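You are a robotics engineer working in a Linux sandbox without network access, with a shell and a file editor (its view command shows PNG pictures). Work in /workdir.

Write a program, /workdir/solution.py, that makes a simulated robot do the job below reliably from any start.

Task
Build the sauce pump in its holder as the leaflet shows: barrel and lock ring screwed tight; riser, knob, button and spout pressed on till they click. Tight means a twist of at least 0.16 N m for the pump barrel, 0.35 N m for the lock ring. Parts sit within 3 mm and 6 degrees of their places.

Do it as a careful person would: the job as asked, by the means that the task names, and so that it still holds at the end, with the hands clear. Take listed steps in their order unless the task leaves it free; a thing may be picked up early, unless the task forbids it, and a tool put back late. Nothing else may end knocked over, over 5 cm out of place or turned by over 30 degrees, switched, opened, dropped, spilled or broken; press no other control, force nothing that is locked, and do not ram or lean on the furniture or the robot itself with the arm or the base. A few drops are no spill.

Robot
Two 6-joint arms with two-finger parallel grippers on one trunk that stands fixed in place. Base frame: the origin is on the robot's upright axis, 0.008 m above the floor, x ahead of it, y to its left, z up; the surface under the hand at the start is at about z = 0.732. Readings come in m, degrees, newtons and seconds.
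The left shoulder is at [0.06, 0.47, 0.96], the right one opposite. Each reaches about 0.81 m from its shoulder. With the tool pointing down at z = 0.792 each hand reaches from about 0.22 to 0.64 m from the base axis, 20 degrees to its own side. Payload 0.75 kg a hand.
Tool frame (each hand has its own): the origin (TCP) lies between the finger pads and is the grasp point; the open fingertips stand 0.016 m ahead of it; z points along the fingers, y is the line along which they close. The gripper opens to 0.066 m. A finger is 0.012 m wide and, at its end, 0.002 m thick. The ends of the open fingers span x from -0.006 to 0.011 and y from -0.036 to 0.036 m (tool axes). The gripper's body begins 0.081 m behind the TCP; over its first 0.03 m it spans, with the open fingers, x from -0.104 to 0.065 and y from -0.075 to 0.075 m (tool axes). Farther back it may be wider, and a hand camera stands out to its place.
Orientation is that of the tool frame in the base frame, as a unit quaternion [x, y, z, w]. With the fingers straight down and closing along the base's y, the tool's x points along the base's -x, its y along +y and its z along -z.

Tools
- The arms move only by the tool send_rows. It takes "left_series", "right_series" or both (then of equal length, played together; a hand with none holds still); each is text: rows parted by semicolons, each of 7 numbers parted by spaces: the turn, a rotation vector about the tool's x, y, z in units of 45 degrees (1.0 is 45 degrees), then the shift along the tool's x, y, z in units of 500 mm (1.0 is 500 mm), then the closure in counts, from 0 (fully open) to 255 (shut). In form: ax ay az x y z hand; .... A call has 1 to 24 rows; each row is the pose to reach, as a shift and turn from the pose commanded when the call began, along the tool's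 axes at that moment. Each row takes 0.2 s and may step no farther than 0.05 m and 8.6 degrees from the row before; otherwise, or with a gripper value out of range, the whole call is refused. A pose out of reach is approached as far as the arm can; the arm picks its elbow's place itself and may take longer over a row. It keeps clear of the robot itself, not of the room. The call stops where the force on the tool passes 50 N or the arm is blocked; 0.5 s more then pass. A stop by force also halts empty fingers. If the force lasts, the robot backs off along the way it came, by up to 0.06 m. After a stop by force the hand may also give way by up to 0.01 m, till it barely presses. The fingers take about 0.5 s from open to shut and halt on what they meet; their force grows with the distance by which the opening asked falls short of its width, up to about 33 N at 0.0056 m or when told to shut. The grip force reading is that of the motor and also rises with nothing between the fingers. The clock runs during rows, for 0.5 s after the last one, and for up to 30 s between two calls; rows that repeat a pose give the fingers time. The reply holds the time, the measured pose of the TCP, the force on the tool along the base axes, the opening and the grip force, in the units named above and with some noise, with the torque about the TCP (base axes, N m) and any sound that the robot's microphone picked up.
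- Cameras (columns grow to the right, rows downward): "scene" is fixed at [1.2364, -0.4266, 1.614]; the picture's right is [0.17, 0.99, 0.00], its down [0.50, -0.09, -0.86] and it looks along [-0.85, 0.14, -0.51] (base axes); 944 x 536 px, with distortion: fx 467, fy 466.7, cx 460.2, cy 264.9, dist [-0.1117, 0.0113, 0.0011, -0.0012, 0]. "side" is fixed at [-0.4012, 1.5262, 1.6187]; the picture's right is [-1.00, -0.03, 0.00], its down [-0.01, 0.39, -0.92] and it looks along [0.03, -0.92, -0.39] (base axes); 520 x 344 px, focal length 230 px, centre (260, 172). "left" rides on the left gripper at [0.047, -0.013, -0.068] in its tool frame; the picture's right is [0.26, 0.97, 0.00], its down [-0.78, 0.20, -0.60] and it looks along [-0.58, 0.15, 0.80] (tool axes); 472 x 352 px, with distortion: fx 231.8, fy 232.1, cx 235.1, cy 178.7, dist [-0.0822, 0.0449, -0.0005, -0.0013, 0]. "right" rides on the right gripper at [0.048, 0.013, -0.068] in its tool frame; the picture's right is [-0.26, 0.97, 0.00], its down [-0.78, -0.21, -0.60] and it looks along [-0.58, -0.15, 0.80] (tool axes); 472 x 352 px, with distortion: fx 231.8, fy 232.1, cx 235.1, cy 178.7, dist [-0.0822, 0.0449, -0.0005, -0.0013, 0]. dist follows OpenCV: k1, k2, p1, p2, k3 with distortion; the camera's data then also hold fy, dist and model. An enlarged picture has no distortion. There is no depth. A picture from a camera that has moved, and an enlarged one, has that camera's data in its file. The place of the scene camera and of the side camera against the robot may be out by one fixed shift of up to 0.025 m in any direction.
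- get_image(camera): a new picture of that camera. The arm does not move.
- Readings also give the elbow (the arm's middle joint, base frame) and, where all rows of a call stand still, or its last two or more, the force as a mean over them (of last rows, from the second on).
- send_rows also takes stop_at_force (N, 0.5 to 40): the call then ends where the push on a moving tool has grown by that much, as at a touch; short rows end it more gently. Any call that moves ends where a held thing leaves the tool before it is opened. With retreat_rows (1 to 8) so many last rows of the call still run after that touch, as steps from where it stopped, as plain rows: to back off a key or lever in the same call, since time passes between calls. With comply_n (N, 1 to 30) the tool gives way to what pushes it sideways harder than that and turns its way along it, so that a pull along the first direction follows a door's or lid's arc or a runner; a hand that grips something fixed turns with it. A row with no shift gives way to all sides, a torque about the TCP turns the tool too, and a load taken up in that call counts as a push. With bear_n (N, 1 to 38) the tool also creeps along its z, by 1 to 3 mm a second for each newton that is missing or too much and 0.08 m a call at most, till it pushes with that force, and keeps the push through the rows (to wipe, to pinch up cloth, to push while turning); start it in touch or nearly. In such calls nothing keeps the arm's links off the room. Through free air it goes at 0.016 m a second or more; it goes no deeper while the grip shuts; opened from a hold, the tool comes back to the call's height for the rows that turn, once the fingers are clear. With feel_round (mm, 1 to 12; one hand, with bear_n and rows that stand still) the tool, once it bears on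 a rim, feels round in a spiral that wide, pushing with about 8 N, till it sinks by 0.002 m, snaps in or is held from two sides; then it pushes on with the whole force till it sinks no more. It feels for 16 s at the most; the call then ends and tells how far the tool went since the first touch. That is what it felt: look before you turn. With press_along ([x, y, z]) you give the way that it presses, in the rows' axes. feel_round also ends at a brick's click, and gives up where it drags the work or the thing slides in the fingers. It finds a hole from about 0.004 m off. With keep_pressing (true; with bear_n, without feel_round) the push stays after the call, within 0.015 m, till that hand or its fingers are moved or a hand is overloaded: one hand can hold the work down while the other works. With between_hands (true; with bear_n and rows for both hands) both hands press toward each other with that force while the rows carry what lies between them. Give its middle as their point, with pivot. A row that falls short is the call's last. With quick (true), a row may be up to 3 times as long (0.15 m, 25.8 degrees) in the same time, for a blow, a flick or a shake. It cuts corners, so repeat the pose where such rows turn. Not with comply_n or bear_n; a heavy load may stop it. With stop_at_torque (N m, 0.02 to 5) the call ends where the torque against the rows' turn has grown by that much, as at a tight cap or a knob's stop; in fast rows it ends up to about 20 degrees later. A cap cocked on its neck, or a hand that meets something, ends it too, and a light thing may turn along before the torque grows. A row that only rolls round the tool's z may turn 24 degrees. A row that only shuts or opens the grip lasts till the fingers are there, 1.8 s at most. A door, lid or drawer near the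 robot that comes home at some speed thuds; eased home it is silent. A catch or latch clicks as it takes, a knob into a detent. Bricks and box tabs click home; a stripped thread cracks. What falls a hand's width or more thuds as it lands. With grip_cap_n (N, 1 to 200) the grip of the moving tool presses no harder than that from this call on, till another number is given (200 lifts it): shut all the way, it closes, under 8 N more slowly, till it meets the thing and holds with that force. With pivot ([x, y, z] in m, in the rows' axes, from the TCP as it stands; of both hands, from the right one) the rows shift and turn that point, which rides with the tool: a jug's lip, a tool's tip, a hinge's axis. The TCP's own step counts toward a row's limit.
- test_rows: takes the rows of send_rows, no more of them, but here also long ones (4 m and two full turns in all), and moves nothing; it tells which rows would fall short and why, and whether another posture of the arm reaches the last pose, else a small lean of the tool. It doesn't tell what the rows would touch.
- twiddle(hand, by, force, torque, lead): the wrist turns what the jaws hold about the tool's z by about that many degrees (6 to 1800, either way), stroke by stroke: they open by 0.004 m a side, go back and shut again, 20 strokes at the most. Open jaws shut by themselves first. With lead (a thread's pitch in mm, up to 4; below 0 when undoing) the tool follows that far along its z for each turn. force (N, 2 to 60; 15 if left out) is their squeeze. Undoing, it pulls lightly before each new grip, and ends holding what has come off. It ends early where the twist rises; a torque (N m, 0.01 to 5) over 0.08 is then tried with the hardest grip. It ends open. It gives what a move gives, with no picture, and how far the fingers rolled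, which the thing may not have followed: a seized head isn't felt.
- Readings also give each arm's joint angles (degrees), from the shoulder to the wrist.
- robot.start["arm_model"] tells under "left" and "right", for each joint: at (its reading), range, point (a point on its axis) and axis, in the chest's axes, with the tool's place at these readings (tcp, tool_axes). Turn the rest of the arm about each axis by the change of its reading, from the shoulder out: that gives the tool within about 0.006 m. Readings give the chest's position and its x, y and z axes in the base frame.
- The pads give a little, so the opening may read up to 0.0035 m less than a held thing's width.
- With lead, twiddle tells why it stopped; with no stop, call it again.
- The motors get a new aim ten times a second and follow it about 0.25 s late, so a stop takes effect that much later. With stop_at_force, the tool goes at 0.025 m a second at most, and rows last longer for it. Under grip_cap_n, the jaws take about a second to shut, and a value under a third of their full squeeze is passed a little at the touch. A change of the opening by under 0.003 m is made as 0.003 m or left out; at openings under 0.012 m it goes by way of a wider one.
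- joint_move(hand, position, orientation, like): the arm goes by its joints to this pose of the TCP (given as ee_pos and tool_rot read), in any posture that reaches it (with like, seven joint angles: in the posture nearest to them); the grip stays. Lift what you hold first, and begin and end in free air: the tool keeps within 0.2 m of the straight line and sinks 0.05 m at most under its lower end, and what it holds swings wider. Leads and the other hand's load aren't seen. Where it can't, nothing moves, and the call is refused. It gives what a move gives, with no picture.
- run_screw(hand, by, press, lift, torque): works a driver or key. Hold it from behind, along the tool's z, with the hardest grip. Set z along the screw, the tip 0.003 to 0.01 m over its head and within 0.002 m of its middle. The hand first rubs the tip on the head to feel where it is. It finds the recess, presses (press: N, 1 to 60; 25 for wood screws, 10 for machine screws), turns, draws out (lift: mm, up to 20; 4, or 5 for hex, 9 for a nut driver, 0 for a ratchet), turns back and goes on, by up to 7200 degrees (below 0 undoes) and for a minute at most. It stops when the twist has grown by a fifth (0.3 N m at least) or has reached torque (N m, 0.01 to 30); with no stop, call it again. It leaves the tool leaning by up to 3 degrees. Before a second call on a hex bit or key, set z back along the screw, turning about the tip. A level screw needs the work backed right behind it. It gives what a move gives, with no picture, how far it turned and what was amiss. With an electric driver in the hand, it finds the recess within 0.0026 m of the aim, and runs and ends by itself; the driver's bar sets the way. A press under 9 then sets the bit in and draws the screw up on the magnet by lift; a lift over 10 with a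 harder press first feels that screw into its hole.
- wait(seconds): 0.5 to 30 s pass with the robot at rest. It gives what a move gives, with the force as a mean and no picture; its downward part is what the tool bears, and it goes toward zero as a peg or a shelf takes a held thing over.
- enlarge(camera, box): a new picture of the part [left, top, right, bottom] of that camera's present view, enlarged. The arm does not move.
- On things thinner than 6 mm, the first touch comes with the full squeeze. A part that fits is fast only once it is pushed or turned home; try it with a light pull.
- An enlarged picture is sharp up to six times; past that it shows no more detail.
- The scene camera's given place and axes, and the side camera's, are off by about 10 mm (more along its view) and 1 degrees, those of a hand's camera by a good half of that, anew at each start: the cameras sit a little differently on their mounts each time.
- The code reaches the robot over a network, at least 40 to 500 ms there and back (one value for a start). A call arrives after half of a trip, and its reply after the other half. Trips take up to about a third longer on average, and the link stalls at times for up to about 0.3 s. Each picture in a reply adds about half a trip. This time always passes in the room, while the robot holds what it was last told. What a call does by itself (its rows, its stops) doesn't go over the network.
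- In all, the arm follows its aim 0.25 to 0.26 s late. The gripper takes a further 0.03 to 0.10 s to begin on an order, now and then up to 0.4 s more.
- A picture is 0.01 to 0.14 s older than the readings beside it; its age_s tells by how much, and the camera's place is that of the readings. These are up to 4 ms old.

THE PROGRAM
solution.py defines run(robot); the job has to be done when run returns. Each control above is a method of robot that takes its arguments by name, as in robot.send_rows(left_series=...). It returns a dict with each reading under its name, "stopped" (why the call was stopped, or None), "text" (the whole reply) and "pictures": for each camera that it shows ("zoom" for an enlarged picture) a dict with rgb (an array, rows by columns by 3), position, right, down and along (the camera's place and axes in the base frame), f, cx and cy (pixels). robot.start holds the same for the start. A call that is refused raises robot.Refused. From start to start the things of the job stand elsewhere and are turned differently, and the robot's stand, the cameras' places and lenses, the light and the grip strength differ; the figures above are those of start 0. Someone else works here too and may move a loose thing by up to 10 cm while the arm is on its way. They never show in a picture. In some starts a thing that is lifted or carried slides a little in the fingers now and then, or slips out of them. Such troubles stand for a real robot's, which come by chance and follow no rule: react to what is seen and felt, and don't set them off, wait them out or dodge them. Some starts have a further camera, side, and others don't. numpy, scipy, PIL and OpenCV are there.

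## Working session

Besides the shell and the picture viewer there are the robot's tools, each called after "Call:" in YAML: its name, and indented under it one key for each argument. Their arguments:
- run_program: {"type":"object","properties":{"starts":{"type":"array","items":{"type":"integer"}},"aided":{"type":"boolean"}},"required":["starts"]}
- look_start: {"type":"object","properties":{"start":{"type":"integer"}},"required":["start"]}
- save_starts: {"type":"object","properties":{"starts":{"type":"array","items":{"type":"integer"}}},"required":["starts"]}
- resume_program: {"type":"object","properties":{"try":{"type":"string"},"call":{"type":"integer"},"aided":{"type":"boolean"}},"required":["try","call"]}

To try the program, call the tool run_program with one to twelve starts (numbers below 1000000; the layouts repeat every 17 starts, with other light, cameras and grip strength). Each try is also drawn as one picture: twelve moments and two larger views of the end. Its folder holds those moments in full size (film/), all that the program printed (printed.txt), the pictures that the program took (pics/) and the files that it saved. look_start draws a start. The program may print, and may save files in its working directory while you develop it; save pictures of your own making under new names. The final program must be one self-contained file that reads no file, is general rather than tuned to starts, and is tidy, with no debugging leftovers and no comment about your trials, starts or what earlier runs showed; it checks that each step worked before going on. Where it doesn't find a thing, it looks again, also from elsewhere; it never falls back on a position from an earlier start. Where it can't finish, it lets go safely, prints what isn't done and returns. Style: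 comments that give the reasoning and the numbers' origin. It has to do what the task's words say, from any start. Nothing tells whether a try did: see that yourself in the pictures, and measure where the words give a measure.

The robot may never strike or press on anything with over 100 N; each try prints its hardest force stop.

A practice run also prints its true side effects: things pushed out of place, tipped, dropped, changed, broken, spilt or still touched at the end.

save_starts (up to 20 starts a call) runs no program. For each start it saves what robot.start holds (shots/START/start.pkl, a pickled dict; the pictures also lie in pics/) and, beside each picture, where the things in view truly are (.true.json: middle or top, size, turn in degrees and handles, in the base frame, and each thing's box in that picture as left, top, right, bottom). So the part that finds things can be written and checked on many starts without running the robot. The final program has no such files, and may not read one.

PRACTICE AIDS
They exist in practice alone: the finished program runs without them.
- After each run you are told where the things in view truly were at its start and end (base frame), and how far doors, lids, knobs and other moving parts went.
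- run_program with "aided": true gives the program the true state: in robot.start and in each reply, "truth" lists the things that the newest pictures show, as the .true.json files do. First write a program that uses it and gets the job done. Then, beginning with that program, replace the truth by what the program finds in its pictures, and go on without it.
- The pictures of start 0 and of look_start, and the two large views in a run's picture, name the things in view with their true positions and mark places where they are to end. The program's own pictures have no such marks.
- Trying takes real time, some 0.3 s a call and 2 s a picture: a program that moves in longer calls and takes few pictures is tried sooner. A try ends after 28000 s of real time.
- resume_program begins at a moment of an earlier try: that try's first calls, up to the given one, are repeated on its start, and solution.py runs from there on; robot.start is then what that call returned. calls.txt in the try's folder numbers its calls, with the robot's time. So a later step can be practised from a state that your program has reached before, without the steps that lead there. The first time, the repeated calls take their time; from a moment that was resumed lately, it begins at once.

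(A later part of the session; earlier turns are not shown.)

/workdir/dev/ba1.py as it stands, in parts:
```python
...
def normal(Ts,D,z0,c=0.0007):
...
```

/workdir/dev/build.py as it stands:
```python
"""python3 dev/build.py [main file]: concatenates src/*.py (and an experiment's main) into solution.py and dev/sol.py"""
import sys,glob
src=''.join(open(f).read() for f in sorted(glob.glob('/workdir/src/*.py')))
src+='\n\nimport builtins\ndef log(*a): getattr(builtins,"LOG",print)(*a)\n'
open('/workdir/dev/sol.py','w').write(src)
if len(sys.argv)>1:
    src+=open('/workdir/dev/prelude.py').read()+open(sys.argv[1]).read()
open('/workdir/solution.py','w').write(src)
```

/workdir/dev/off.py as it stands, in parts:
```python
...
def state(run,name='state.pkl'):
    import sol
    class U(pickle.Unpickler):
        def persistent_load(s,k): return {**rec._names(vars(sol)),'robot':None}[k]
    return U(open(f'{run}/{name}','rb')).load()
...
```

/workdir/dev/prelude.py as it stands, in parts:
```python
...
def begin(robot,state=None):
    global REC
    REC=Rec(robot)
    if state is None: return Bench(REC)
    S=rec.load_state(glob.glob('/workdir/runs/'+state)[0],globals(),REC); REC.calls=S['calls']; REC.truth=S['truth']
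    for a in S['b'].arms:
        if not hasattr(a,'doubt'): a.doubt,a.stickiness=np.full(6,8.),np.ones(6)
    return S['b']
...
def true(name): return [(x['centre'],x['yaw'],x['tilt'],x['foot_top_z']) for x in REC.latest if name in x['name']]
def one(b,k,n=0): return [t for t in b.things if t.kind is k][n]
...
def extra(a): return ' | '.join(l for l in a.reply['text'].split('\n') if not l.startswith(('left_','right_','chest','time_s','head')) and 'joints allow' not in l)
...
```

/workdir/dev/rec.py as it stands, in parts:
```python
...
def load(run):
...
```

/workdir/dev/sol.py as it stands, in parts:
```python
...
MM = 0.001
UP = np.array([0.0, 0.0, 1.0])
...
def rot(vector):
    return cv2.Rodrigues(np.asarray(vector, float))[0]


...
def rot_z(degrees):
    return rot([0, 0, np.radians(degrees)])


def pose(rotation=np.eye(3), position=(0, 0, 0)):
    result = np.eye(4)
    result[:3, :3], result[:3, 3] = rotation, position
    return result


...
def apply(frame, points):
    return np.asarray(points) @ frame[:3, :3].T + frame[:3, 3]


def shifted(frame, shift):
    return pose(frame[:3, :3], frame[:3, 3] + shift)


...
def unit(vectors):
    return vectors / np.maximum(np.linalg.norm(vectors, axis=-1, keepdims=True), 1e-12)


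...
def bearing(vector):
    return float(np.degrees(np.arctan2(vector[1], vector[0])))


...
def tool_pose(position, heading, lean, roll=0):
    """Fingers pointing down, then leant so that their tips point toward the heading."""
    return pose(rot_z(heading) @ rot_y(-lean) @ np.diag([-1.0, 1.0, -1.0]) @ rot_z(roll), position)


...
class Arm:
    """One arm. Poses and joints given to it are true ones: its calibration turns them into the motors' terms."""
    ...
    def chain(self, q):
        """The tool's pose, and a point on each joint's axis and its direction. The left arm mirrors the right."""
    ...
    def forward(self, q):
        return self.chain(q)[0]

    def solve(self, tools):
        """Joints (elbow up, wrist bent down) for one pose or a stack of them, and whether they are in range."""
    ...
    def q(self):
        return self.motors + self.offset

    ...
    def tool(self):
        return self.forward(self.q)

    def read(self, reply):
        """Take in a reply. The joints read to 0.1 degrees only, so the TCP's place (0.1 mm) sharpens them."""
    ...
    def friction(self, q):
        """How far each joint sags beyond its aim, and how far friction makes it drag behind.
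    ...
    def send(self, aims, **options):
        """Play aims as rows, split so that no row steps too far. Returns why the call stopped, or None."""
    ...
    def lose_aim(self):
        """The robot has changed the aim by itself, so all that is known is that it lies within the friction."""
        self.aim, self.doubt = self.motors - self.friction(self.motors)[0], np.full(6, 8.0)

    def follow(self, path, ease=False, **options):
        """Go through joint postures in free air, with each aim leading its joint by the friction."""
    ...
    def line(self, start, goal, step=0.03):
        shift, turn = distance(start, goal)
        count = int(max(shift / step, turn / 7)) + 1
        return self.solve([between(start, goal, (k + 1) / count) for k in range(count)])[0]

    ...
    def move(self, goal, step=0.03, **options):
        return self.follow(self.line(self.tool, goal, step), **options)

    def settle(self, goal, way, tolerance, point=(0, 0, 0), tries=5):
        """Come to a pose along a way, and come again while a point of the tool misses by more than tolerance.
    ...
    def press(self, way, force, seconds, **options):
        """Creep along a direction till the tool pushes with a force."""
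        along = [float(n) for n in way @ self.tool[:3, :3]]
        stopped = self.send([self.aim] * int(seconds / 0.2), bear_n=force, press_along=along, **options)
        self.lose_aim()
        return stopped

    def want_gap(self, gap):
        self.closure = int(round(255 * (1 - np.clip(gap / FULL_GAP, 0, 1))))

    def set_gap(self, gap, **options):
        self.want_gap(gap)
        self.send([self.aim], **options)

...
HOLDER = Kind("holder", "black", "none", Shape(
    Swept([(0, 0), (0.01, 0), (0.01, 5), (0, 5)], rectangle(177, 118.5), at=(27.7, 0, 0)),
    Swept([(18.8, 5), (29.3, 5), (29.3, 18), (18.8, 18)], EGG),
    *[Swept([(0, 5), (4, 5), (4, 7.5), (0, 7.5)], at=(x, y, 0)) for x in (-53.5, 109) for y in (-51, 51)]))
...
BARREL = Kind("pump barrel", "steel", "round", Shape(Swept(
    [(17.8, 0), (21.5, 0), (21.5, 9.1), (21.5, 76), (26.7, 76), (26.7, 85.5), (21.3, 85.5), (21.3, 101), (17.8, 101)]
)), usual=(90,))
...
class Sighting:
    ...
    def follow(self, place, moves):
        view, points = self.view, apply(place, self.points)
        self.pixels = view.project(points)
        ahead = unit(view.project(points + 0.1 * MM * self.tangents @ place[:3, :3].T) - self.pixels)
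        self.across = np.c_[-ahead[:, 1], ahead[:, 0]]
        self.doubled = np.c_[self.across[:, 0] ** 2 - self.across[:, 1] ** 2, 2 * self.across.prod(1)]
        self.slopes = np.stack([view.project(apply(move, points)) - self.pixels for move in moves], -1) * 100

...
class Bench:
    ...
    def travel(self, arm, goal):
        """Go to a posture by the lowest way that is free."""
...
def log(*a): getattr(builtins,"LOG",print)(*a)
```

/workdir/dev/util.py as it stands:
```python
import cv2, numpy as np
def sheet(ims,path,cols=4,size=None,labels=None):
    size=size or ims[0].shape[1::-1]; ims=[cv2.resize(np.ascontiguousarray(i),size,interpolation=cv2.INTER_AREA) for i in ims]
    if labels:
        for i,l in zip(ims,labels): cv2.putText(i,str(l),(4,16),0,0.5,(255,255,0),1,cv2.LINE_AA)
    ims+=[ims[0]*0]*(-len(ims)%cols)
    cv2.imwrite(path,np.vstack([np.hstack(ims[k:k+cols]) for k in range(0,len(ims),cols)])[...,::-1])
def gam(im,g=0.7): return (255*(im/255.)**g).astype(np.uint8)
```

```bash
cd /workdir; cat $(ls -d runs/* | tail -1)/log.txt
```

```text
[199]   settle [-1.41  1.44 -1.48]
[200]   settle [-0.86  0.23 -1.9 ]
[201] grip 0.052 [-0.33  0.07 -1.63] [0.33 0.2  0.02]
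[203] -80 [ 0.46  0.11 -1.92] [ 0.32  0.19 -0.09] lag -0.13 [-11.2  11.4   3.1] [0.25, 0.07, 0.04] [([0.47, 0.056, 0.813], 22.0, 0, [0.763, 0.864])] 
[205] -40 [ 1.34 -0.07 -2.48] [ 0.04 -0.11  0.06] lag -0.19 [-9.8 10.4  3.8] [0.11, -0.27, 0.0] [([0.471, 0.056, 0.813], -18.0, 0, [0.762, 0.864])] 
[207] 0 [ 1.4  -0.3  -2.67] [-0.24 -0.23  0.14] lag -0.25 [-0.9  3.3  6.2] [-0.03, -0.02, 0.06] [([0.471, 0.056, 0.813], -58.0, 0, [0.762, 0.864])] 
[209] 40 [ 0.16 -0.22 -2.9 ] [-0.11 -0.26 -0.05] lag -0.19 [ 7.8 -5.2  3.6] [0.16, 0.14, 0.04] [([0.47, 0.056, 0.813], -98.0, 0, [0.762, 0.863])] 
[211] 80 [ 0.1  -0.23 -3.02] [-0.15 -0.13  0.32] lag -0.37 [10.4 -8.3  4. ] [0.32, 0.43, 0.05] [([0.47, 0.056, 0.812], -138.0, 0, [0.762, 0.863])] 
[213] 120 [ 0.26  0.36 -3.23] [-0.13 -0.11  0.3 ] lag -0.33 [-3.1  2.1 -1.4] [0.15, -0.05, 0.03] [([0.471, 0.056, 0.812], -178.0, 0, [0.762, 0.863])] 
[217] grip 0.052 [-2.01 -1.05 -3.51] [-0.08  0.2  -0.14]
[219] -80 [-0.24  0.77 -4.44] [0.1  0.1  0.24] lag -0.37 [-11.2  11.3   5.2] [0.39, 0.19, 0.01] [([0.471, 0.058, 0.812], 142.0, 1, [0.761, 0.863])] 
[221] -40 [ 0.86  1.39 -4.62] [ 0.31 -0.13 -0.16] lag -0.18 [-6.1  7.7  7.2] [0.73, -0.04, 0.06] [([0.473, 0.057, 0.812], 102.0, 1, [0.761, 0.863])] 
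[223] 0 [ 1.43  1.33 -5.01] [0.11 0.1  0.25] lag -0.3 [-9.4 13.1  5.5] [-0.12, -0.17, 0.05] [([0.473, 0.056, 0.812], 62.0, 1, [0.761, 0.863])] 
[225] 40 [ 1.79  2.06 -5.25] [-0.16 -0.3   0.13] lag -0.25 [-0.8  4.6  0. ] [-0.08, -0.12, 0.05] [([0.472, 0.056, 0.811], 22.0, 0, [0.761, 0.862])] 
[227] 80 [ 0.63 -0.38 -3.78] [-0.24 -0.23  0.04] lag -0.28 [ 4.8 -1.9  0.2] [0.08, 0.09, 0.05] [([0.47, 0.054, 0.813], -18.0, 2, [0.761, 0.865])] 
[229] 120 [ 0.92  0.55 -5.44] [-0.03 -0.33  0.05] lag -0.3 [ 0.1  1.5 -0.3] [0.29, -0.1, 0.03] [([0.469, 0.056, 0.811], -58.0, 1, [0.76, 0.862])] 
[233] grip 0.052 [-3.29 -5.22 -0.43] [-0.34 -0.06 -0.43]
[235] -80 [-2.26 -3.61 -2.17] [-0.35  0.05 -0.38] lag -0.19 [-10.1  10.5   3.5] [-0.27, -0.07, 0.05] [([0.472, 0.056, 0.811], -98.0, 0, [0.76, 0.861])] 
[237] -40 [-1.23 -0.14 -1.87] [-0.09  0.17  0.  ] lag -0.27 [-7.1  7.6 13.6] [-0.21, 0.29, 0.09] [([0.473, 0.056, 0.811], -137.0, 1, [0.759, 0.862])] 
[239] 0 [ 2.    2.57 -2.2 ] [0.39 0.13 0.2 ] lag -0.24 [ 1.   1.  15.7] [-0.06, 0.52, 0.08] [([0.475, 0.055, 0.811], -178.0, 2, [0.759, 0.863])] 
[241] 40 [2.99 0.62 0.49] [-0.23 -0.49  0.28] lag -0.32 [ 1.5  1.1 -0.1] [-0.14, -0.02, 0.05] [([0.473, 0.053, 0.814], 142.0, 3, [0.761, 0.866])] 
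[243] 80 [ 1.91  0.81 -0.56] [-0.05 -0.2  -0.14] lag -0.1 [-2.8  5.4  0.1] [-0.15, -0.23, 0.05] [([0.47, 0.054, 0.813], 101.0, 2, [0.761, 0.865])] 
[245] 120 [ 1.83 -0.13 -2.1 ] [-0.4  -0.41  0.56] lag -0.53 [11.9 -8.7  0.8] [-0.07, -0.07, 0.23] [([0.468, 0.055, 0.811], 62.0, 2, [0.759, 0.863])] 
[249] grip 0.052 [-3.78 -2.96 -5.52] [-0.08  0.06 -0.85]
[250] -100 [-4.46 -6.15 -5.89] [-0.53  0.18  1.09] lag -1.3 [-5.   3.   2.5] [0.09, 0.04, 0.57] [([0.472, 0.059, 0.81], 59.0, 1, [0.759, 0.861])] 
[251] -80 [-8.65 -9.18 -3.85] [-0.72  0.54 -0.04] lag -0.81 [-8.   0.2 15.3] [0.36, 0.16, 0.37] [([0.476, 0.058, 0.811], 60.0, 4, [0.758, 0.864])] 
[252] -60 [ 2.52  2.94 -6.7 ] [ 0.34 -0.09  3.92] lag 0.0 [-7.6  7.9 -1.3] [-0.09, -0.16, -0.01] [([0.501, 0.053, 0.813], 63.0, 27, [0.752, 0.874])] stopped in row 4 (left hand): the held thing left the tool; the commanded pose is now the measured one
[253] -40 [ -1.73  -0.04 -15.66] [0.03 0.43 0.13] lag -0.33 [-9.1  9.7 -0.6] [-0.1, -0.12, 0.0] [([0.501, 0.053, 0.813], 63.0, 27, [0.752, 0.874])] 
[255] 0 [ -1.75  -1.45 -26.62] [-0.01  0.41 -0.32] lag -0.19 [-6.3  7.4  0.4] [-0.03, -0.05, 0.04] [([0.506, 0.053, 0.812], 64.0, 31, [0.751, 0.874])] 
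[257] 40 [ -2.19  -1.43 -35.01] [-0.08  0.34  0.1 ] lag -0.42 [ 1.3 -0.4 -3.6] [-0.14, -0.06, 0.01] [([0.508, 0.053, 0.812], 65.0, 33, [0.75, 0.873])] 
[259] 80 [  0.58  -0.4  -35.91] [-0.36 -0.1   0.13] lag -0.3 [ 10.8 -10.7  -1.3] [0.09, 0.18, 0.04] [([0.512, 0.052, 0.81], 65.0, 37, [0.749, 0.872])] 
[261] 120 [  1.55  -1.04 -31.74] [-0.43 -0.28  0.04] lag -0.29 [ 5.2 -4.9 -0.8] [-0.01, -0.04, 0.04] [([0.524, 0.051, 0.8], 70.0, 55, [0.742, 0.858])] 
```

```bash
cd /workdir
cat dev/hx.py > dev/exp_d.py; cat >> dev/exp_d.py <<'E'
def run(robot):
    b=begin(robot,'022_start17/barrel2.pkl'); H=one(b,HOLDER); th=one(b,BARREL); a=b.working
    X=apply(th.place,[0,0,.086]); h=bearing(X-a.shoulder)
    def at(roll,z): return tool_pose(X+z*UP,h,0,roll)
    def say(t): log(t,np.degrees(a.q[5]).round(1),(a.tool[:3,3]-X)*1e3,a.force,a.reply['left_moment'],true('barrel'),true('block')[0][1:],extra(a))
    def roll(n,step,**o): return a.send([a.aim-np.radians([0,0,0,0,0,step*(k+1)]) for k in range(n)],**o)
    a.want_gap(.066); b.travel(a,a.solve(at(-144,.06))[0]); s=None
    for stroke in range(4):
        a.settle(at(-144,-stroke*.0016),-UP,1.2*MM); a.set_gap(0); say('grip')
        for c in range(3):
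            s=roll(24,4,bear_n=10,stop_at_torque=.15); a.lose_aim(); say('turn')
            if s: break
        if s: break
        a.set_gap(.066); a.move(shifted(a.tool,.02*UP)); a.follow(a.solve([at(r,.02) for r in range(144,-145,-8)])[0])
    a.press(-UP,15,1); say('press')
    for t in(.25,.45,.7,1,1.5):
        s=roll(24,.5,bear_n=15,stop_at_torque=t); a.lose_aim(); say(t)
E
python3 dev/build.py dev/exp_d.py
```

```text
(no output)
```

Call:
resume_program:
  try: "022_start17"
  call: 197
  aided: true

```text
start 17: the program ran to its end; ended at 568 s after 37 calls; force stops 0; side effects: sp barrel is still touched; picture: runs/024_start17/film.png
truly, at the start (base frame, m): valve block middle [0.311, 0.306, 0.749], turned 107.0 degrees; valve ball middle [0.617, -0.13, 0.74], turned 30.0 degrees; valve ball middle [0.635, -0.217, 0.74], turned -135.0 degrees; return spring middle [0.582, 0.163, 0.754], turned 159.0 degrees; piston middle [0.398, -0.056, 0.785], turned -65.0 degrees; rod guide middle [0.35, 0.151, 0.744], turned 177.0 degrees; pump lid middle [0.369, -0.186, 0.739], turned -90.0 degrees; portion ring middle [0.447, -0.294, 0.736], turned -92.0 degrees; pump barrel middle [0.31, 0.05, 0.757], turned -131.0 degrees; riser pipe middle [0.59, -0.04, 0.747], turned 12.0 degrees; lock ring middle [0.484, 0.354, 0.743], turned -135.0 degrees; pump knob middle [0.324, -0.052, 0.743], turned -128.0 degrees; colour button middle [0.645, -0.374, 0.739], turned 115.0 degrees; spout middle [0.619, -0.291, 0.746], turned -27.0 degrees; drying board middle [0.553, -0.225, 0.743], turned -86.0 degrees
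truly, at the end (base frame, m): valve block middle [0.475, 0.027, 0.761], turned -89.0 degrees; valve ball middle [0.478, -0.011, 0.76], turned 86.0 degrees; return spring middle [0.582, 0.163, 0.754], turned 159.0 degrees; piston middle [0.398, -0.056, 0.785], turned -65.0 degrees; rod guide middle [0.35, 0.151, 0.744], turned 177.0 degrees; pump lid middle [0.369, -0.186, 0.739], turned -90.0 degrees; portion ring middle [0.447, -0.294, 0.736], turned -92.0 degrees; pump barrel middle [0.488, 0.051, 0.817], turned 61.0 degrees; riser pipe middle [0.59, -0.04, 0.747], turned 12.0 degrees; lock ring middle [0.484, 0.354, 0.743], turned -135.0 degrees; pump knob middle [0.324, -0.052, 0.743], turned -128.0 degrees; spout middle [0.619, -0.291, 0.746], turned -27.0 degrees; drying board middle [0.553, -0.225, 0.743], turned -86.0 degrees; pump leaflet middle [0.798, 0.024, 0.864], turned -87.0 degrees; ham rose middle [0.41, -0.617, 0.744], turned -105.0 degrees; ham rose middle [0.474, -0.613, 0.744], turned 110.0 degrees
```

```bash
cd /workdir; grep -v settle $(ls -d runs/* | tail -1)/log.txt
```

```text
[202] grip 144.4 [ 0.53  0.08 -2.52] [-6.   6.8  0.3] [-0.21, -0.21, 0.0] [([0.47, 0.056, 0.813], 62.0, 0, [0.763, 0.864])] (-86.0, 0, [0.737, 0.771]) 
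[203] turn 48.7 [ 2.15 -0.09 -3.5 ] [-2.6  2.8 10.7] [0.47, 0.18, 0.04] [([0.472, 0.056, 0.813], -34.0, 0, [0.762, 0.863])] (-88.0, 0, [0.737, 0.771]) 
[204] turn -47.0 [ 2.33 -0.05 -4.5 ] [ 4.  -4.2 17. ] [0.27, 0.61, 0.1] [([0.472, 0.056, 0.812], -130.0, 0, [0.762, 0.863])] (-88.0, 0, [0.737, 0.771]) 
[205] turn -143.4 [ 2.36  0.18 -5.47] [-6.9  7.2 11.3] [0.19, 0.14, 0.05] [([0.472, 0.056, 0.812], 133.0, 0, [0.761, 0.862])] (-88.0, 0, [0.737, 0.771]) 
[212] grip 144.0 [ 0.8   0.53 -2.67] [ 8.8 -9.3 -0.9] [0.11, 0.21, -0.01] [([0.471, 0.056, 0.812], 134.0, 0, [0.761, 0.862])] (-88.0, 0, [0.737, 0.771]) 
[213] turn 48.5 [ 4.56 -0.22 -4.05] [-2.   1.9 17.5] [0.7, 0.39, 0.08] [([0.473, 0.056, 0.812], 39.0, 1, [0.761, 0.863])] (-88.0, 1, [0.737, 0.771]) 
[214] turn -47.5 [ 2.71 -1.62 -6.09] [-9.8  8.7 17.3] [0.08, 0.56, 0.05] [([0.472, 0.056, 0.811], -57.0, 0, [0.76, 0.861])] (-88.0, 0, [0.737, 0.771]) 
[215] turn -143.3 [ 5.93 -1.06 -6.57] [-8.5 10.1 12.9] [-0.25, 0.14, 0.06] [([0.475, 0.055, 0.812], -152.0, 3, [0.759, 0.864])] (-88.0, 3, [0.736, 0.774]) 
[226] grip 144.3 [ -0.26   3.69 -15.69] [ 7.8 -7.1 10.4] [0.16, 0.48, 0.01] [([0.47, 0.056, 0.81], -152.0, 0, [0.76, 0.861])] (-87.0, 0, [0.737, 0.771]) 
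[227] turn 49.0 [  3.24   0.76 -16.77] [-0.8 -0.2 10.1] [0.31, 0.18, 0.06] [([0.47, 0.056, 0.81], 112.0, 0, [0.759, 0.86])] (-88.0, 0, [0.737, 0.771]) 
[228] turn -2.2 [  2.    -1.08 -16.7 ] [-6.3  7.5 -4.4] [-0.17, -0.18, 0.02] [([0.47, 0.057, 0.809], 61.0, 0, [0.759, 0.86])] (-88.0, 0, [0.737, 0.771]) stopped in row 14 (left hand): the torque grew by the amount asked; the commanded pose is now the measured one
[229] press -2.0 [  6.04  -3.12 -17.39] [ 0.6  0.6 19.6] [0.16, 0.29, 0.18] [([0.473, 0.056, 0.81], 60.0, 1, [0.759, 0.861])] (-88.0, 1, [0.737, 0.771]) 
[230] 0.25 -2.0 [  6.89  -2.42 -16.9 ] [-8.3  9.  -3.2] [-0.11, -0.2, 0.03] [([0.474, 0.056, 0.81], 60.0, 2, [0.759, 0.862])] (-89.0, 2, [0.736, 0.773]) stopped in row 5 (left hand): the torque grew by the amount asked; the commanded pose is now the measured one
[231] 0.45 -2.0 [  8.91  -2.9  -16.99] [-8.7  8.7 -3.4] [-0.21, -0.23, 0.06] [([0.475, 0.056, 0.811], 60.0, 3, [0.758, 0.863])] (-89.0, 3, [0.736, 0.774]) stopped in row 5 (left hand): the torque grew by the amount asked; the commanded pose is now the measured one
[232] 0.7 -2.4 [ 16.79  -4.08 -17.64] [-7.2  6.5 -3.7] [-0.12, -0.2, 0.01] [([0.48, 0.055, 0.812], 61.0, 8, [0.757, 0.867])] (-88.0, 8, [0.735, 0.778]) stopped in row 8 (left hand): the torque grew by the amount asked; the commanded pose is now the measured one
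[233] 1 -8.4 [ 22.67  -7.47 -17.51] [-9.8  9.9 -4.6] [-0.12, -0.26, 0.05] [([0.484, 0.054, 0.814], 61.0, 11, [0.758, 0.87])] (-88.0, 11, [0.734, 0.782]) stopped in row 22 (left hand): the torque grew by the amount asked; the commanded pose is now the measured one
[234] 1.5 -10.9 [ 27.6  -11.52 -15.66] [ 5.  -4.   7.9] [-0.24, 0.33, 0.02] [([0.488, 0.051, 0.817], 61.0, 14, [0.76, 0.874])] (-89.0, 14, [0.733, 0.788]) stopped in row 21 (left hand): the torque grew by the amount asked; the commanded pose is now the measured one
```

```bash
cd /workdir; cat > tmp/f3.py <<'E'
import sys; sys.path.insert(0,'/workdir/dev')
from off import *
np.set_printoptions(linewidth=200,suppress=True,precision=2)
def series(runs,name):
    L=rec.load(runs[0])
    class R: start=L[0][2]
    a=Arm(R,name); C=a.forward(a.motors); out=[]
    for run in runs:
        for n,kw,r in rec.load(run)[1:]:
            if n=='send_rows' and name+'_series' in kw:
                if 'bear_n' in kw or r['stopped']: return a,out
                rows=np.array([[float(x) for x in row.split()] for row in kw[name+'_series'].split(';')])
                P=[C@pose(rot(np.radians(45*w[:3])),w[3:6]*.5) for w in rows]; A=a.solve([C]+P)[0]; C=P[-1]; a.read(r)
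                T,p,ax=a.chain(a.motors); J=np.c_[np.cross(ax,T[:3,3]-p),ax]
                out.append((A,a.motors.copy(),J@np.r_[a.force,r[name+'_moment']],J,T))
    return a,out
def fitk(runs,name):
    a,out=series(['/workdir/runs/'+r for r in runs],name); rows=[];y=[]
    for A,m,tau,J,T in out:
        p=T[:3,3]; S=np.eye(6); S[:3,3:]=-np.cross(np.eye(3),p)
        s1=m[1]; s2=m[1]+m[2]; pts=a.chain(m); arm_w=np.cross(pts[2],T[:3,2])[:,2]
        G=np.zeros((6,7)); G[1,0]=.06*np.cos(s1)+.3*np.sin(s1); G[1,1]=.3*np.sin(s2); G[2,2]=.3*np.sin(s2); G[1,3]=-arm_w[1]; G[2,4]=-arm_w[2]; G[3,5]=-arm_w[3]; G[4,6]=-arm_w[4]
        W=np.diag([1e3]*3+[57*5]*3)
        rows.append(W@np.c_[J.T@np.diag(tau),J.T@np.radians(G),S*1e-3]); y.append(W@J.T@(m-A[-1]))
    M=np.vstack(rows); y=np.concatenate(y); x=np.linalg.lstsq(M,y,rcond=None)[0]
    print(runs[0],name,len(out),'kp',(1/x[:6]).round(),'sag',x[6:13],'res',(y-M@x).reshape(-1,6).std(0)); return out
if __name__=='__main__':
    o=fitk(['015_start17','016_start17'],'left'); o=fitk(['015_start17','017_start17'],'left')
    for A,m,tau,J,T in o[-66:-50]: print(tau)
    o=fitk(['015_start17','020_start17'],'right')
    for r in ('014_start18','014_start22','014_start25','014_start26','014_start27','014_start29','014_start31','015_start19','015_start20'):
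        for n in('left','right'): fitk([r],n)
E
python3 tmp/f3.py
```

```text
015_start17 left 101 kp [489.  52. -79.  90. 110.  31.] sag [ 3.14  1.92 -0.62  0.52  0.53  0.6   0.45] res [3.4  2.5  4.1  1.73 2.06 1.4 ]
015_start17 left 103 kp [568.  47. -64.  63.  88.  45.] sag [ 3.64  2.23 -0.68  0.17  0.8   0.55  0.13] res [3.58 2.86 4.42 2.   2.11 1.48]
[-0.24  0.59  2.   -0.12  1.32 -0.06]
[-0.48 -0.04  0.69 -0.2   0.49 -0.04]
[-1.12 -0.69 -0.6  -0.37 -0.27 -0.05]
[-0.27  0.02  1.11 -0.15  0.81 -0.08]
[ 0.07 -0.09  0.58 -0.06  0.42 -0.05]
[-1.06  0.16  0.75 -0.23  0.46  0.  ]
[-0.21  0.28  1.34 -0.12  0.88 -0.06]
[-0.08 -1.43 -1.   -0.12 -0.31 -0.06]
[-0.07  1.21  0.    0.05 -0.34  0.06]
[ 0.02  1.56  0.53  0.14 -0.06  0.08]
[ 0.42  1.93  0.63  0.23 -0.19  0.08]
[-0.17  1.04 -0.26 -0.   -0.51  0.01]
[ 0.3   1.32  0.17  0.19 -0.26  0.07]
[-0.31  1.79  0.76  0.    0.04  0.06]
[0.22 2.2  1.35 0.15 0.29 0.04]
[ 0.43  1.51  0.46  0.23 -0.12  0.07]
015_start17 right 126 kp [2749.  104. -116.  107.  111.   20.] sag [ 0.86  3.28  0.26 -1.35  1.37  0.59 -0.42] res [2.14 1.96 3.84 1.49 1.93 1.26]
014_start18 left 27 kp [1845.  177. -116.  126.  152.   15.] sag [ 2.03  2.45 -0.1  -0.26  1.23  0.41  0.11] res [2.93 2.12 4.09 1.69 2.05 1.81]
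014_start18 right 38 kp [-2691.   146.   -97.   303.   124.    11.] sag [ 2.05  3.9  -1.15 -0.51  1.36  0.22 -0.18] res [3.51 2.22 4.13 1.7  2.57 1.93]
014_start22 left 42 kp [ 15.  26. -47.   4. -65.  -1.] sag [-26.4   52.11 -43.89  15.7  -24.57  39.34  12.74] res [ 96.97 183.38  51.31  74.21 180.83 395.53]
014_start22 right 35 kp [-4762.    90.  -111.   106.   126.    20.] sag [ 0.95  3.34 -1.38 -0.34  1.04  0.46  0.19] res [2.77 2.53 4.3  1.94 2.46 1.62]
014_start25 left 33 kp [-30.  56. -55.  21.  51.  23.] sag [ 4.4   0.7  -6.24  0.76  4.22  0.56 -0.43] res [16.72 26.47  9.91  7.11  9.27 23.39]
014_start25 right 41 kp [-3315.   174.  -124.   246.   136.     9.] sag [ 1.52  2.87 -0.34  0.81 -0.32  0.3   0.52] res [3.62 2.05 4.61 1.72 2.55 1.58]
014_start26 left 22 kp [ 613. -419. -181.  454.  184.    9.] sag [3.61 2.41 0.06 0.4  0.73 0.44 0.32] res [3.15 2.21 4.4  1.87 2.33 1.42]
014_start26 right 46 kp [2114.  243. -185.  130.  242.    9.] sag [ 1.56  3.23  0.03 -0.34  1.33  0.26  0.31] res [3.11 2.29 4.39 1.71 2.49 1.69]
014_start27 left 27 kp [-7606.   105.  -112.  -442.   119.    14.] sag [ 0.7   2.51 -0.31 -0.14  0.91  0.41 -0.01] res [3.2  2.73 4.3  1.69 2.44 1.68]
014_start27 right 41 kp [-139.   42.  -70.  -11.   76.    3.] sag [ 2.96 -6.49 -2.05 -0.88  3.69 -2.18 -0.53] res [14.62  4.93  9.8  23.44 23.75 15.98]
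014_start29 left 23 kp [2779.   58.  -97.  214.  120.   28.] sag [ 1.6   2.38 -0.59  0.14  0.75  0.46  0.39] res [3.48 2.44 3.21 1.22 2.05 1.95]
014_start29 right 48 kp [-421. -144.  -80.  114.  102.    3.] sag [11.17 -3.63  0.32 -0.49  1.05 -0.61  0.25] res [ 8.51  6.93 14.51  3.75 14.56  6.99]
014_start31 left 30 kp [  -8.  -24. -319.   -2.   13.    0.] sag [  1.41 -18.82 -58.95   1.75  21.21 -13.15 -23.92] res [ 73.78 147.81  51.26 152.69 180.89 377.95]
014_start31 right 53 kp [8525.   69.  -83.  110.  110.   20.] sag [ 2.74  3.1  -0.8  -0.43  1.37  0.43  0.02] res [3.54 2.55 4.44 1.61 2.2  1.77]
015_start19 left 33 kp [-2318.    76.  -127.   167.   135.    17.] sag [ 1.42  2.31 -0.24 -0.77  1.27  0.5  -0.21] res [3.11 2.64 5.23 2.   2.52 1.35]
015_start19 right 39 kp [ 641.  105. -154.  348.  213.    9.] sag [ 0.51  2.26 -0.07  0.19  0.5   0.35  0.21] res [3.41 2.36 4.76 1.66 2.48 1.65]
015_start20 left 39 kp [-524. -455. -156.  134.  187.   11.] sag [2.14 2.91 0.17 0.32 0.77 0.65 0.22] res [2.79 2.   4.61 1.65 2.27 1.54]
015_start20 right 25 kp [16089.    83.  -128.    76.   135.    17.] sag [ 1.82  1.82 -0.04  0.05  1.03  0.49  0.24] res [3.27 2.47 3.8  1.67 2.22 1.7 ]
```

```bash
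cd /workdir; cat > tmp/f4.py <<'E'
import sys; sys.path.insert(0,'/workdir/tmp')
from f3 import *
a,o=series(['/workdir/runs/015_start17','/workdir/runs/017_start17'],'left')
for A,m,tau,J,T in o[-68:-46]+o[-8:-4]:
    W=np.linalg.solve(J,tau); _,p,ax=a.chain(m); Jw=np.c_[np.cross(ax,p[3]-p),ax]; R=rot_z(bearing(T[:3,3]-a.shoulder))
    print(np.degrees(m-A[-1]),W[:3]@R,W[3:]@R,Jw@W)
E
python3 tmp/f4.py; grep press runs/012_start21/printed.txt | sed -n '1,25p' | cut -c1-130 | awk 'NR%2==1'
```

```text
[-0.19 -0.38 -0.16 -0.38  0.88  0.19] [-10.11   0.39  -0.3 ] [ 0.04  0.01 -0.02] [-0.14 -0.73  1.02 -0.04  0.01 -0.03]
[-0.19 -0.38 -0.16 -0.38  0.88  0.19] [-9.48  0.03  0.9 ] [ 0.04  0.03 -0.01] [ 0.04 -1.29  0.64 -0.04  0.03 -0.02]
[-0.18 -0.31 -0.24 -0.28  0.31 -0.31] [-7.71  0.51  0.1 ] [ 0.03 -0.15 -0.06] [-0.18 -0.88  0.53 -0.05 -0.15 -0.06]
[-0.25 -0.28 -0.57 -0.3   0.37 -0.11] [-3.53  0.86  0.4 ] [ 0.06 -0.16 -0.03] [-0.41 -0.69  0.04 -0.07 -0.16 -0.04]
[-0.22 -0.25 -0.97 -0.39  0.5  -0.01] [0.71 1.98 0.9 ] [ 0.02 -0.09 -0.05] [-1.01 -0.51 -0.41 -0.04 -0.09 -0.05]
[-0.05 -0.19 -0.52 -0.5   0.34  0.19] [-5.23  0.57  0.6 ] [ 0.05 -0.16 -0.07] [-0.21 -0.95  0.14 -0.07 -0.16 -0.08]
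[-0.14 -0.49 -0.59 -0.39  0.56 -0.11] [-3.18 -0.06  0.4 ] [ 0.07 -0.17 -0.03] [ 0.08 -0.67 -0.   -0.08 -0.17 -0.05]
[-0.   -0.49 -0.09 -0.18 -0.14  0.09] [-3.25  1.83  0.  ] [-0.07 -0.17 -0.02] [-0.94 -0.46  0.13  0.06 -0.17  0.  ]
[-0.24 -0.3  -0.15 -0.19 -0.   -0.21] [-5.66  0.44  0.2 ] [ 0.05 -0.19 -0.05] [-0.16 -0.79  0.27 -0.06 -0.19 -0.06]
[-0.14 -0.54 -0.48 -0.29  0.09 -0.21] [0.64 0.21 2.2 ] [ 0.06 -0.06 -0.04] [-0.08 -1.18 -0.75 -0.07 -0.06 -0.06]
[ 0.09  2.13  0.18 -0.09  0.37  0.09] [ 3.39  0.01 -2.5 ] [-0.03  0.2   0.06] [-0.08  1.75  0.54  0.05  0.2   0.06]
[-0.02  2.31 -0.08  0.01  0.77 -0.11] [ 1.84 -0.14 -2.8 ] [-0.1   0.17  0.06] [0.01 1.79 0.76 0.12 0.17 0.08]
[ 0.1   2.23  0.23 -0.08  0.4   0.09] [ 2.12 -0.84 -3.7 ] [-0.06  0.06  0.07] [0.37 2.17 0.87 0.08 0.06 0.08]
[ 0.17  2.24 -0.06 -0.19  0.57  0.19] [ 4.1  0.3 -2.4] [-0.05  0.18 -0.  ] [-0.18  1.72  0.42  0.05  0.18  0.01]
[0.11 2.07 0.31 0.02 0.67 0.09] [ 2.9  -0.63 -2.6 ] [-0.06  0.19  0.06] [0.26 1.77 0.61 0.08 0.19 0.07]
[ 0.22  2.53 -0.39 -0.18  0.85  0.29] [ 1.41  0.43 -3.1 ] [-0.04  0.17  0.06] [-0.3   1.92  0.89  0.06  0.17  0.06]
[ 0.1   2.22 -0.26  0.12  0.68  0.19] [-0.42 -0.43 -3.6 ] [-0.06  0.04  0.03] [0.2  1.95 1.1  0.06 0.04 0.04]
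[ 0.19  2.48 -0.19  0.02  0.77  0.29] [ 1.98 -0.84 -2.8 ] [-0.07  0.14  0.06] [0.38 1.77 0.72 0.09 0.14 0.07]
[-0.07 -0.43 -0.23 -0.27  0.34  0.09] [-6.08  0.71  0.8 ] [-0.01 -0.13 -0.02] [-0.33 -1.1   0.19 -0.   -0.13 -0.01]
[-0.13 -0.34 -0.28 -0.33  0.27  0.04] [-5.73  0.92  0.4 ] [ 0.01 -0.09 -0.01] [-0.46 -0.81  0.32 -0.01 -0.09 -0.01]
[-0.15 -0.37 -0.32 -0.4   0.22 -0.01] [2.26 0.99 2.6 ] [0.01 0.09 0.01] [-0.55 -1.1  -0.86 -0.    0.09  0.01]
[-0.19 -0.39 -0.38 -0.25  0.38 -0.06] [-4.17  0.92  1.  ] [ 0.04 -0.18 -0.02] [-0.45 -1.08 -0.08 -0.04 -0.18 -0.03]
[ 0.23  2.23 -0.03 -0.12  0.24  0.13] [-1.   -0.41 -3.3 ] [-0.04 -0.18  0.06] [ 0.17  1.52  0.86  0.05 -0.17  0.07]
[ 0.26  2.22 -0.05 -0.08  0.41  0.18] [ 1.64  0.76 -3.6 ] [-0.07 -0.17  0.03] [-0.45  1.89  0.7   0.08 -0.17  0.05]
[ 0.17  2.04  0.03 -0.01  0.29  0.12] [ 6.94  0.31 -1.9 ] [-0.01  0.18  0.07] [-0.28  1.75  0.07  0.03  0.19  0.06]
[0.19 2.09 0.08 0.04 0.35 0.17] [ 5.09 -0.37 -2.1 ] [-0.02  0.12  0.01] [0.16 1.65 0.23 0.02 0.12 0.01]
press 2 [ 0.45  0.24 19.34] [ 0.5 -1.1  2.2] [0.1, 0.15, 0.02] [-0.14 -0.2  -0.19  0.23  0.32 -0.01] None
press 6 [-0.23  0.41 14.81] [-1.3  0.3  2.8] [0.02, 0.19, 0.04] [-0.15 -0.22 -0.23  0.18  0.23  0.05] None
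press 10 [ 0.07  0.44 14.45] [-6.5  2.7  9.6] [0.12, 0.31, 0.01] [-0.13  0.26 -0.31  0.13 -0.05  0.1 ] None
press 14 [ 0.33  0.68 13.76] [-11.8   4.7  18.7] [0.18, 0.49, 0.05] [-0.12  0.69 -0.34  0.18 -0.41  0.06] None
press 18 [ 0.49  0.69 13.69] [-18.3   7.2  24.9] [0.25, 0.74, -0.01] [-0.11  1.21 -0.39  0.13 -0.86  0.12] None
press 22 [ 0.6   0.72 13.5 ] [-23.5   7.8  31.1] [0.29, 0.83, 0.01] [-0.12  1.73 -0.5   0.17 -1.23  0.18] None
press 26 [ 0.8   0.83 13.4 ] [-28.7  11.4  36.3] [0.35, 0.95, -0.02] [-0.1   2.27 -0.6   0.12 -1.59  0.14] None
press 30 [ 1.87  1.26 14.17] [ 1.  -0.6  6.1] [0.07, 0.25, 0.03] [ 0.01 -1.2  -0.4   0.01 -0.02  0.04] stopped in row 3 (left hand
press 34 [ 2.48  1.66 13.5 ] [-25.9   8.   39.9] [0.32, 0.94, -0.08] [ 0.1   3.47 -1.32 -0.4  -1.1   0.57] None
press 38 [ 1.83  1.47 14.27] [-8.   2.  10.5] [-0.01, 0.17, -0.03] [ 0.01 -1.2  -0.4   0.01 -0.02  0.04] stopped in row 2 (left ha
press 30 [ 1.84  1.52 14.22] [-6.8  1.9 10.2] [0.03, 0.19, -0.01] [ 0.01 -1.2  -0.4   0.01 -0.02  0.04] stopped in row 3 (left han
press 10 [ 1.92  1.46 14.15] [-4.9  2.1 15. ] [0.02, 0.0, -0.01] [ 0.09  0.25 -0.67 -0.26  1.17  0.3 ] None
press -10 [-4.29  2.44 14.31] [ 5.3 -1.7 -1.8] [-0.1, -0.24, 0.03] [ 0.13 -2.15 -0.2  -0.82  0.82  0.94] None
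```

```bash
cd /workdir; cat > dev/exp_b.py <<'E'
def run(robot):
    b=begin(robot,'015_start17/state.pkl'); H=one(b,HOLDER); a=b.arms[0]; rng=np.random.default_rng(0); out=[]
    X=apply(H.place,[-.034,0,.012]); T=tool_pose(X+.011*UP,bearing(H.place[:3,0])+90,15); a.want_gap(.025)
    b.travel(a,a.solve(shifted(T,.05*UP))[0]); a.settle(T,-UP,1.5*MM); a.set_gap(0); A=a.motors-a.friction(a.motors)[0]; log(a.gap,np.degrees(a.q))
    t,p,ax=a.chain(a.motors); J=np.c_[np.cross(ax,t[:3,3]-p),ax]; kp=np.array([100,230,230,60,70,20.])
    for k in range(70):
        F=unit(rng.normal(size=3))*20; tau=J@np.r_[F,0,0,rng.choice([-.25,.25])]; s=a.send([A+tau/kp+np.sign(tau)*a.friction(a.motors)[1]]*3)
        if s: log(s); break
        out.append((a.aim-a.motors,J@np.r_[a.force,a.reply['left_moment']],F,a.force))
    e,tau,F,G=(np.array(c) for c in zip(*out)); pickle.dump(out,open('k.pkl','wb'))
    for j in range(6):
        M=np.c_[e[:,j],np.sign(e[:,j]-np.median(e[:,j])),np.ones(len(e))]; x=np.linalg.lstsq(M,-tau[:,j],rcond=None)[0]; log(j,x,'res',(M@x+tau[:,j]).std().round(2),tau[:,j].std().round(2))
    log(np.linalg.lstsq(np.c_[F,np.ones(len(F))],-G,rcond=None)[0])
E
python3 dev/build.py dev/exp_b.py
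```

```text
(no output)
```

Call:
resume_program:
  try: "015_start17"
  call: 110
  aided: true

```text
start 17: the program ran to its end; ended at 312 s after 25 calls; force stops 1, the hardest at 50 N; side effects: none; picture: runs/025_start17/film.png
truly, at the start (base frame, m): valve block middle [0.311, 0.306, 0.749], turned 107.0 degrees; valve ball middle [0.617, -0.13, 0.74], turned 30.0 degrees; valve ball middle [0.635, -0.217, 0.74], turned -135.0 degrees; return spring middle [0.582, 0.163, 0.754], turned 159.0 degrees; piston middle [0.398, -0.056, 0.785], turned -65.0 degrees; rod guide middle [0.35, 0.151, 0.744], turned 177.0 degrees; pump lid middle [0.369, -0.186, 0.739], turned -90.0 degrees; portion ring middle [0.447, -0.294, 0.736], turned -92.0 degrees; pump barrel middle [0.31, 0.05, 0.757], turned -131.0 degrees; riser pipe middle [0.59, -0.04, 0.747], turned 12.0 degrees; lock ring middle [0.484, 0.354, 0.743], turned -135.0 degrees; pump knob middle [0.324, -0.052, 0.743], turned -128.0 degrees; colour button middle [0.645, -0.374, 0.739], turned 115.0 degrees; spout middle [0.619, -0.291, 0.746], turned -27.0 degrees; drying board middle [0.553, -0.225, 0.743], turned -86.0 degrees
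truly, at the end (base frame, m): valve block middle [0.311, 0.306, 0.749], turned 107.0 degrees; valve ball middle [0.617, -0.13, 0.74], turned 30.0 degrees; return spring middle [0.582, 0.163, 0.754], turned 159.0 degrees; piston middle [0.398, -0.056, 0.785], turned -65.0 degrees; rod guide middle [0.35, 0.151, 0.744], turned 177.0 degrees; pump lid middle [0.369, -0.186, 0.739], turned -90.0 degrees; portion ring middle [0.447, -0.294, 0.736], turned -92.0 degrees; pump barrel middle [0.31, 0.05, 0.757], turned -131.0 degrees; riser pipe middle [0.59, -0.04, 0.747], turned 12.0 degrees; lock ring middle [0.484, 0.354, 0.743], turned -135.0 degrees; pump knob middle [0.324, -0.052, 0.743], turned -128.0 degrees; colour button middle [0.645, -0.374, 0.739], turned 115.0 degrees; drying board middle [0.553, -0.225, 0.743], turned -86.0 degrees; pump leaflet middle [0.798, 0.024, 0.864], turned -87.0 degrees; ham rose middle [0.41, -0.617, 0.744], turned -105.0 degrees; ham rose middle [0.474, -0.613, 0.744], turned 110.0 degrees
```

```bash
cd /workdir; grep -v settle $(ls -d runs/* | tail -1)/log.txt
```

```text
[116] 0.0119 [ 46.47  50.23  71.74 -15.4   49.33  58.66]
[135] stopped in row 5 (left hand): the force on the tool passed its limit at 50 N (the readings are from after the stop); the commanded pose is now the measured one
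[135] 0 [125.08   1.08  -0.09] res 1.0 8.88
[135] 1 [220.16   1.96   5.31] res 3.18 12.76
[135] 2 [322.01   1.87  -1.42] res 2.56 10.81
[135] 3 [79.06  0.06  0.08] res 0.23 2.38
[135] 4 [136.59   0.23  -0.19] res 1.29 4.99
[135] 5 [3.26 0.12 0.01] res 0.06 0.18
[135] [[ 1.55 -0.17 -0.04]
 [-0.31  1.75  0.24]
 [ 0.43 -0.5   1.55]
 [ 4.09 -3.83 -0.58]]
```

```bash
cd /workdir; sed -i 's/kp=np.array(\[100,230,230,60,70,20.\])/kp=np.array([135,250,340,80,135,20.])/; s/F=unit(rng.normal(size=3))\*20/F=unit(rng.normal(size=3))*rng.uniform(8,24)/; s/range(70)/range(100)/; s/rng.choice(\[-.25,.25\])/rng.uniform(-.25,.25)/' dev/exp_b.py; python3 dev/build.py dev/exp_b.py
```

```text
(no output)
```

Call:
resume_program:
  try: "015_start17"
  call: 110
  aided: true

```text
start 17: the program ran to its end; ended at 419 s after 106 calls; force stops 0; side effects: none; picture: runs/026_start17/film.png
truly, at the start (base frame, m): valve block middle [0.311, 0.306, 0.749], turned 107.0 degrees; valve ball middle [0.617, -0.13, 0.74], turned 30.0 degrees; valve ball middle [0.635, -0.217, 0.74], turned -135.0 degrees; return spring middle [0.582, 0.163, 0.754], turned 159.0 degrees; piston middle [0.398, -0.056, 0.785], turned -65.0 degrees; rod guide middle [0.35, 0.151, 0.744], turned 177.0 degrees; pump lid middle [0.369, -0.186, 0.739], turned -90.0 degrees; portion ring middle [0.447, -0.294, 0.736], turned -92.0 degrees; pump barrel middle [0.31, 0.05, 0.757], turned -131.0 degrees; riser pipe middle [0.59, -0.04, 0.747], turned 12.0 degrees; lock ring middle [0.484, 0.354, 0.743], turned -135.0 degrees; pump knob middle [0.324, -0.052, 0.743], turned -128.0 degrees; colour button middle [0.645, -0.374, 0.739], turned 115.0 degrees; spout middle [0.619, -0.291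, 0.746], turned -27.0 degrees; drying board middle [0.553, -0.225, 0.743], turned -86.0 degrees
truly, at the end (base frame, m): valve block middle [0.311, 0.306, 0.749], turned 107.0 degrees; valve ball middle [0.617, -0.13, 0.74], turned 30.0 degrees; return spring middle [0.582, 0.163, 0.754], turned 159.0 degrees; piston middle [0.398, -0.056, 0.785], turned -65.0 degrees; rod guide middle [0.35, 0.151, 0.744], turned 177.0 degrees; pump lid middle [0.369, -0.186, 0.739], turned -90.0 degrees; portion ring middle [0.447, -0.294, 0.736], turned -92.0 degrees; pump barrel middle [0.31, 0.05, 0.757], turned -131.0 degrees; riser pipe middle [0.59, -0.04, 0.747], turned 12.0 degrees; lock ring middle [0.484, 0.354, 0.743], turned -135.0 degrees; pump knob middle [0.324, -0.052, 0.743], turned -128.0 degrees; colour button middle [0.645, -0.374, 0.739], turned 115.0 degrees; drying board middle [0.553, -0.225, 0.743], turned -86.0 degrees; pump leaflet middle [0.798, 0.024, 0.864], turned -87.0 degrees; ham rose middle [0.41, -0.617, 0.744], turned -105.0 degrees; ham rose middle [0.474, -0.613, 0.744], turned 110.0 degrees
```

```bash
cd /workdir; R=$(ls -d runs/* | tail -1); grep -v settle $R/log.txt; python3 - <<E
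import pickle,numpy as np,cv2
out=pickle.load(open('$R/k.pkl','rb')); e,tau,F,G=(np.array(c) for c in zip(*out))
im=np.full((480,900,3),255,np.uint8)
for j in range(6):
    x0,y0=150+300*(j%3),120+240*(j//3); sx=140/np.degrees(abs(e[:,j])).max(); sy=110/abs(tau[:,j]).max()
    cv2.line(im,(x0-140,y0),(x0+140,y0),(180,)*3); cv2.line(im,(x0,y0-110),(x0,y0+110),(180,)*3)
    for u,v in zip(np.degrees(e[:,j]),-tau[:,j]): cv2.circle(im,(int(x0+u*sx),int(y0-v*sy)),2,(0,0,200),-1)
    cv2.putText(im,f'{j}: {140/sx:.1f}deg {110/sy:.1f}Nm',(x0-140,y0-100),0,.45,(0,0,0))
cv2.imwrite('tmp/k1.png',im)
E
```

```text
[116] 0.0119 [ 46.5   50.28  71.62 -15.4   49.54  58.76]
[216] 0 [144.64   0.26   0.24] res 0.67 6.51
[216] 1 [194.48   0.7    4.05] res 3.26 8.9
[216] 2 [309.08   0.9    0.93] res 2.93 6.82
[216] 3 [81.29 -0.09 -0.03] res 0.23 1.74
[216] 4 [150.14  -0.11  -0.43] res 1.0 2.96
[216] 5 [11.92 -0.01  0.04] res 0.09 0.14
[216] [[ 1.22 -0.11  0.18]
 [-0.11  1.3  -0.09]
 [ 0.14 -0.1   1.36]
 [ 1.8  -2.12  0.02]]
```

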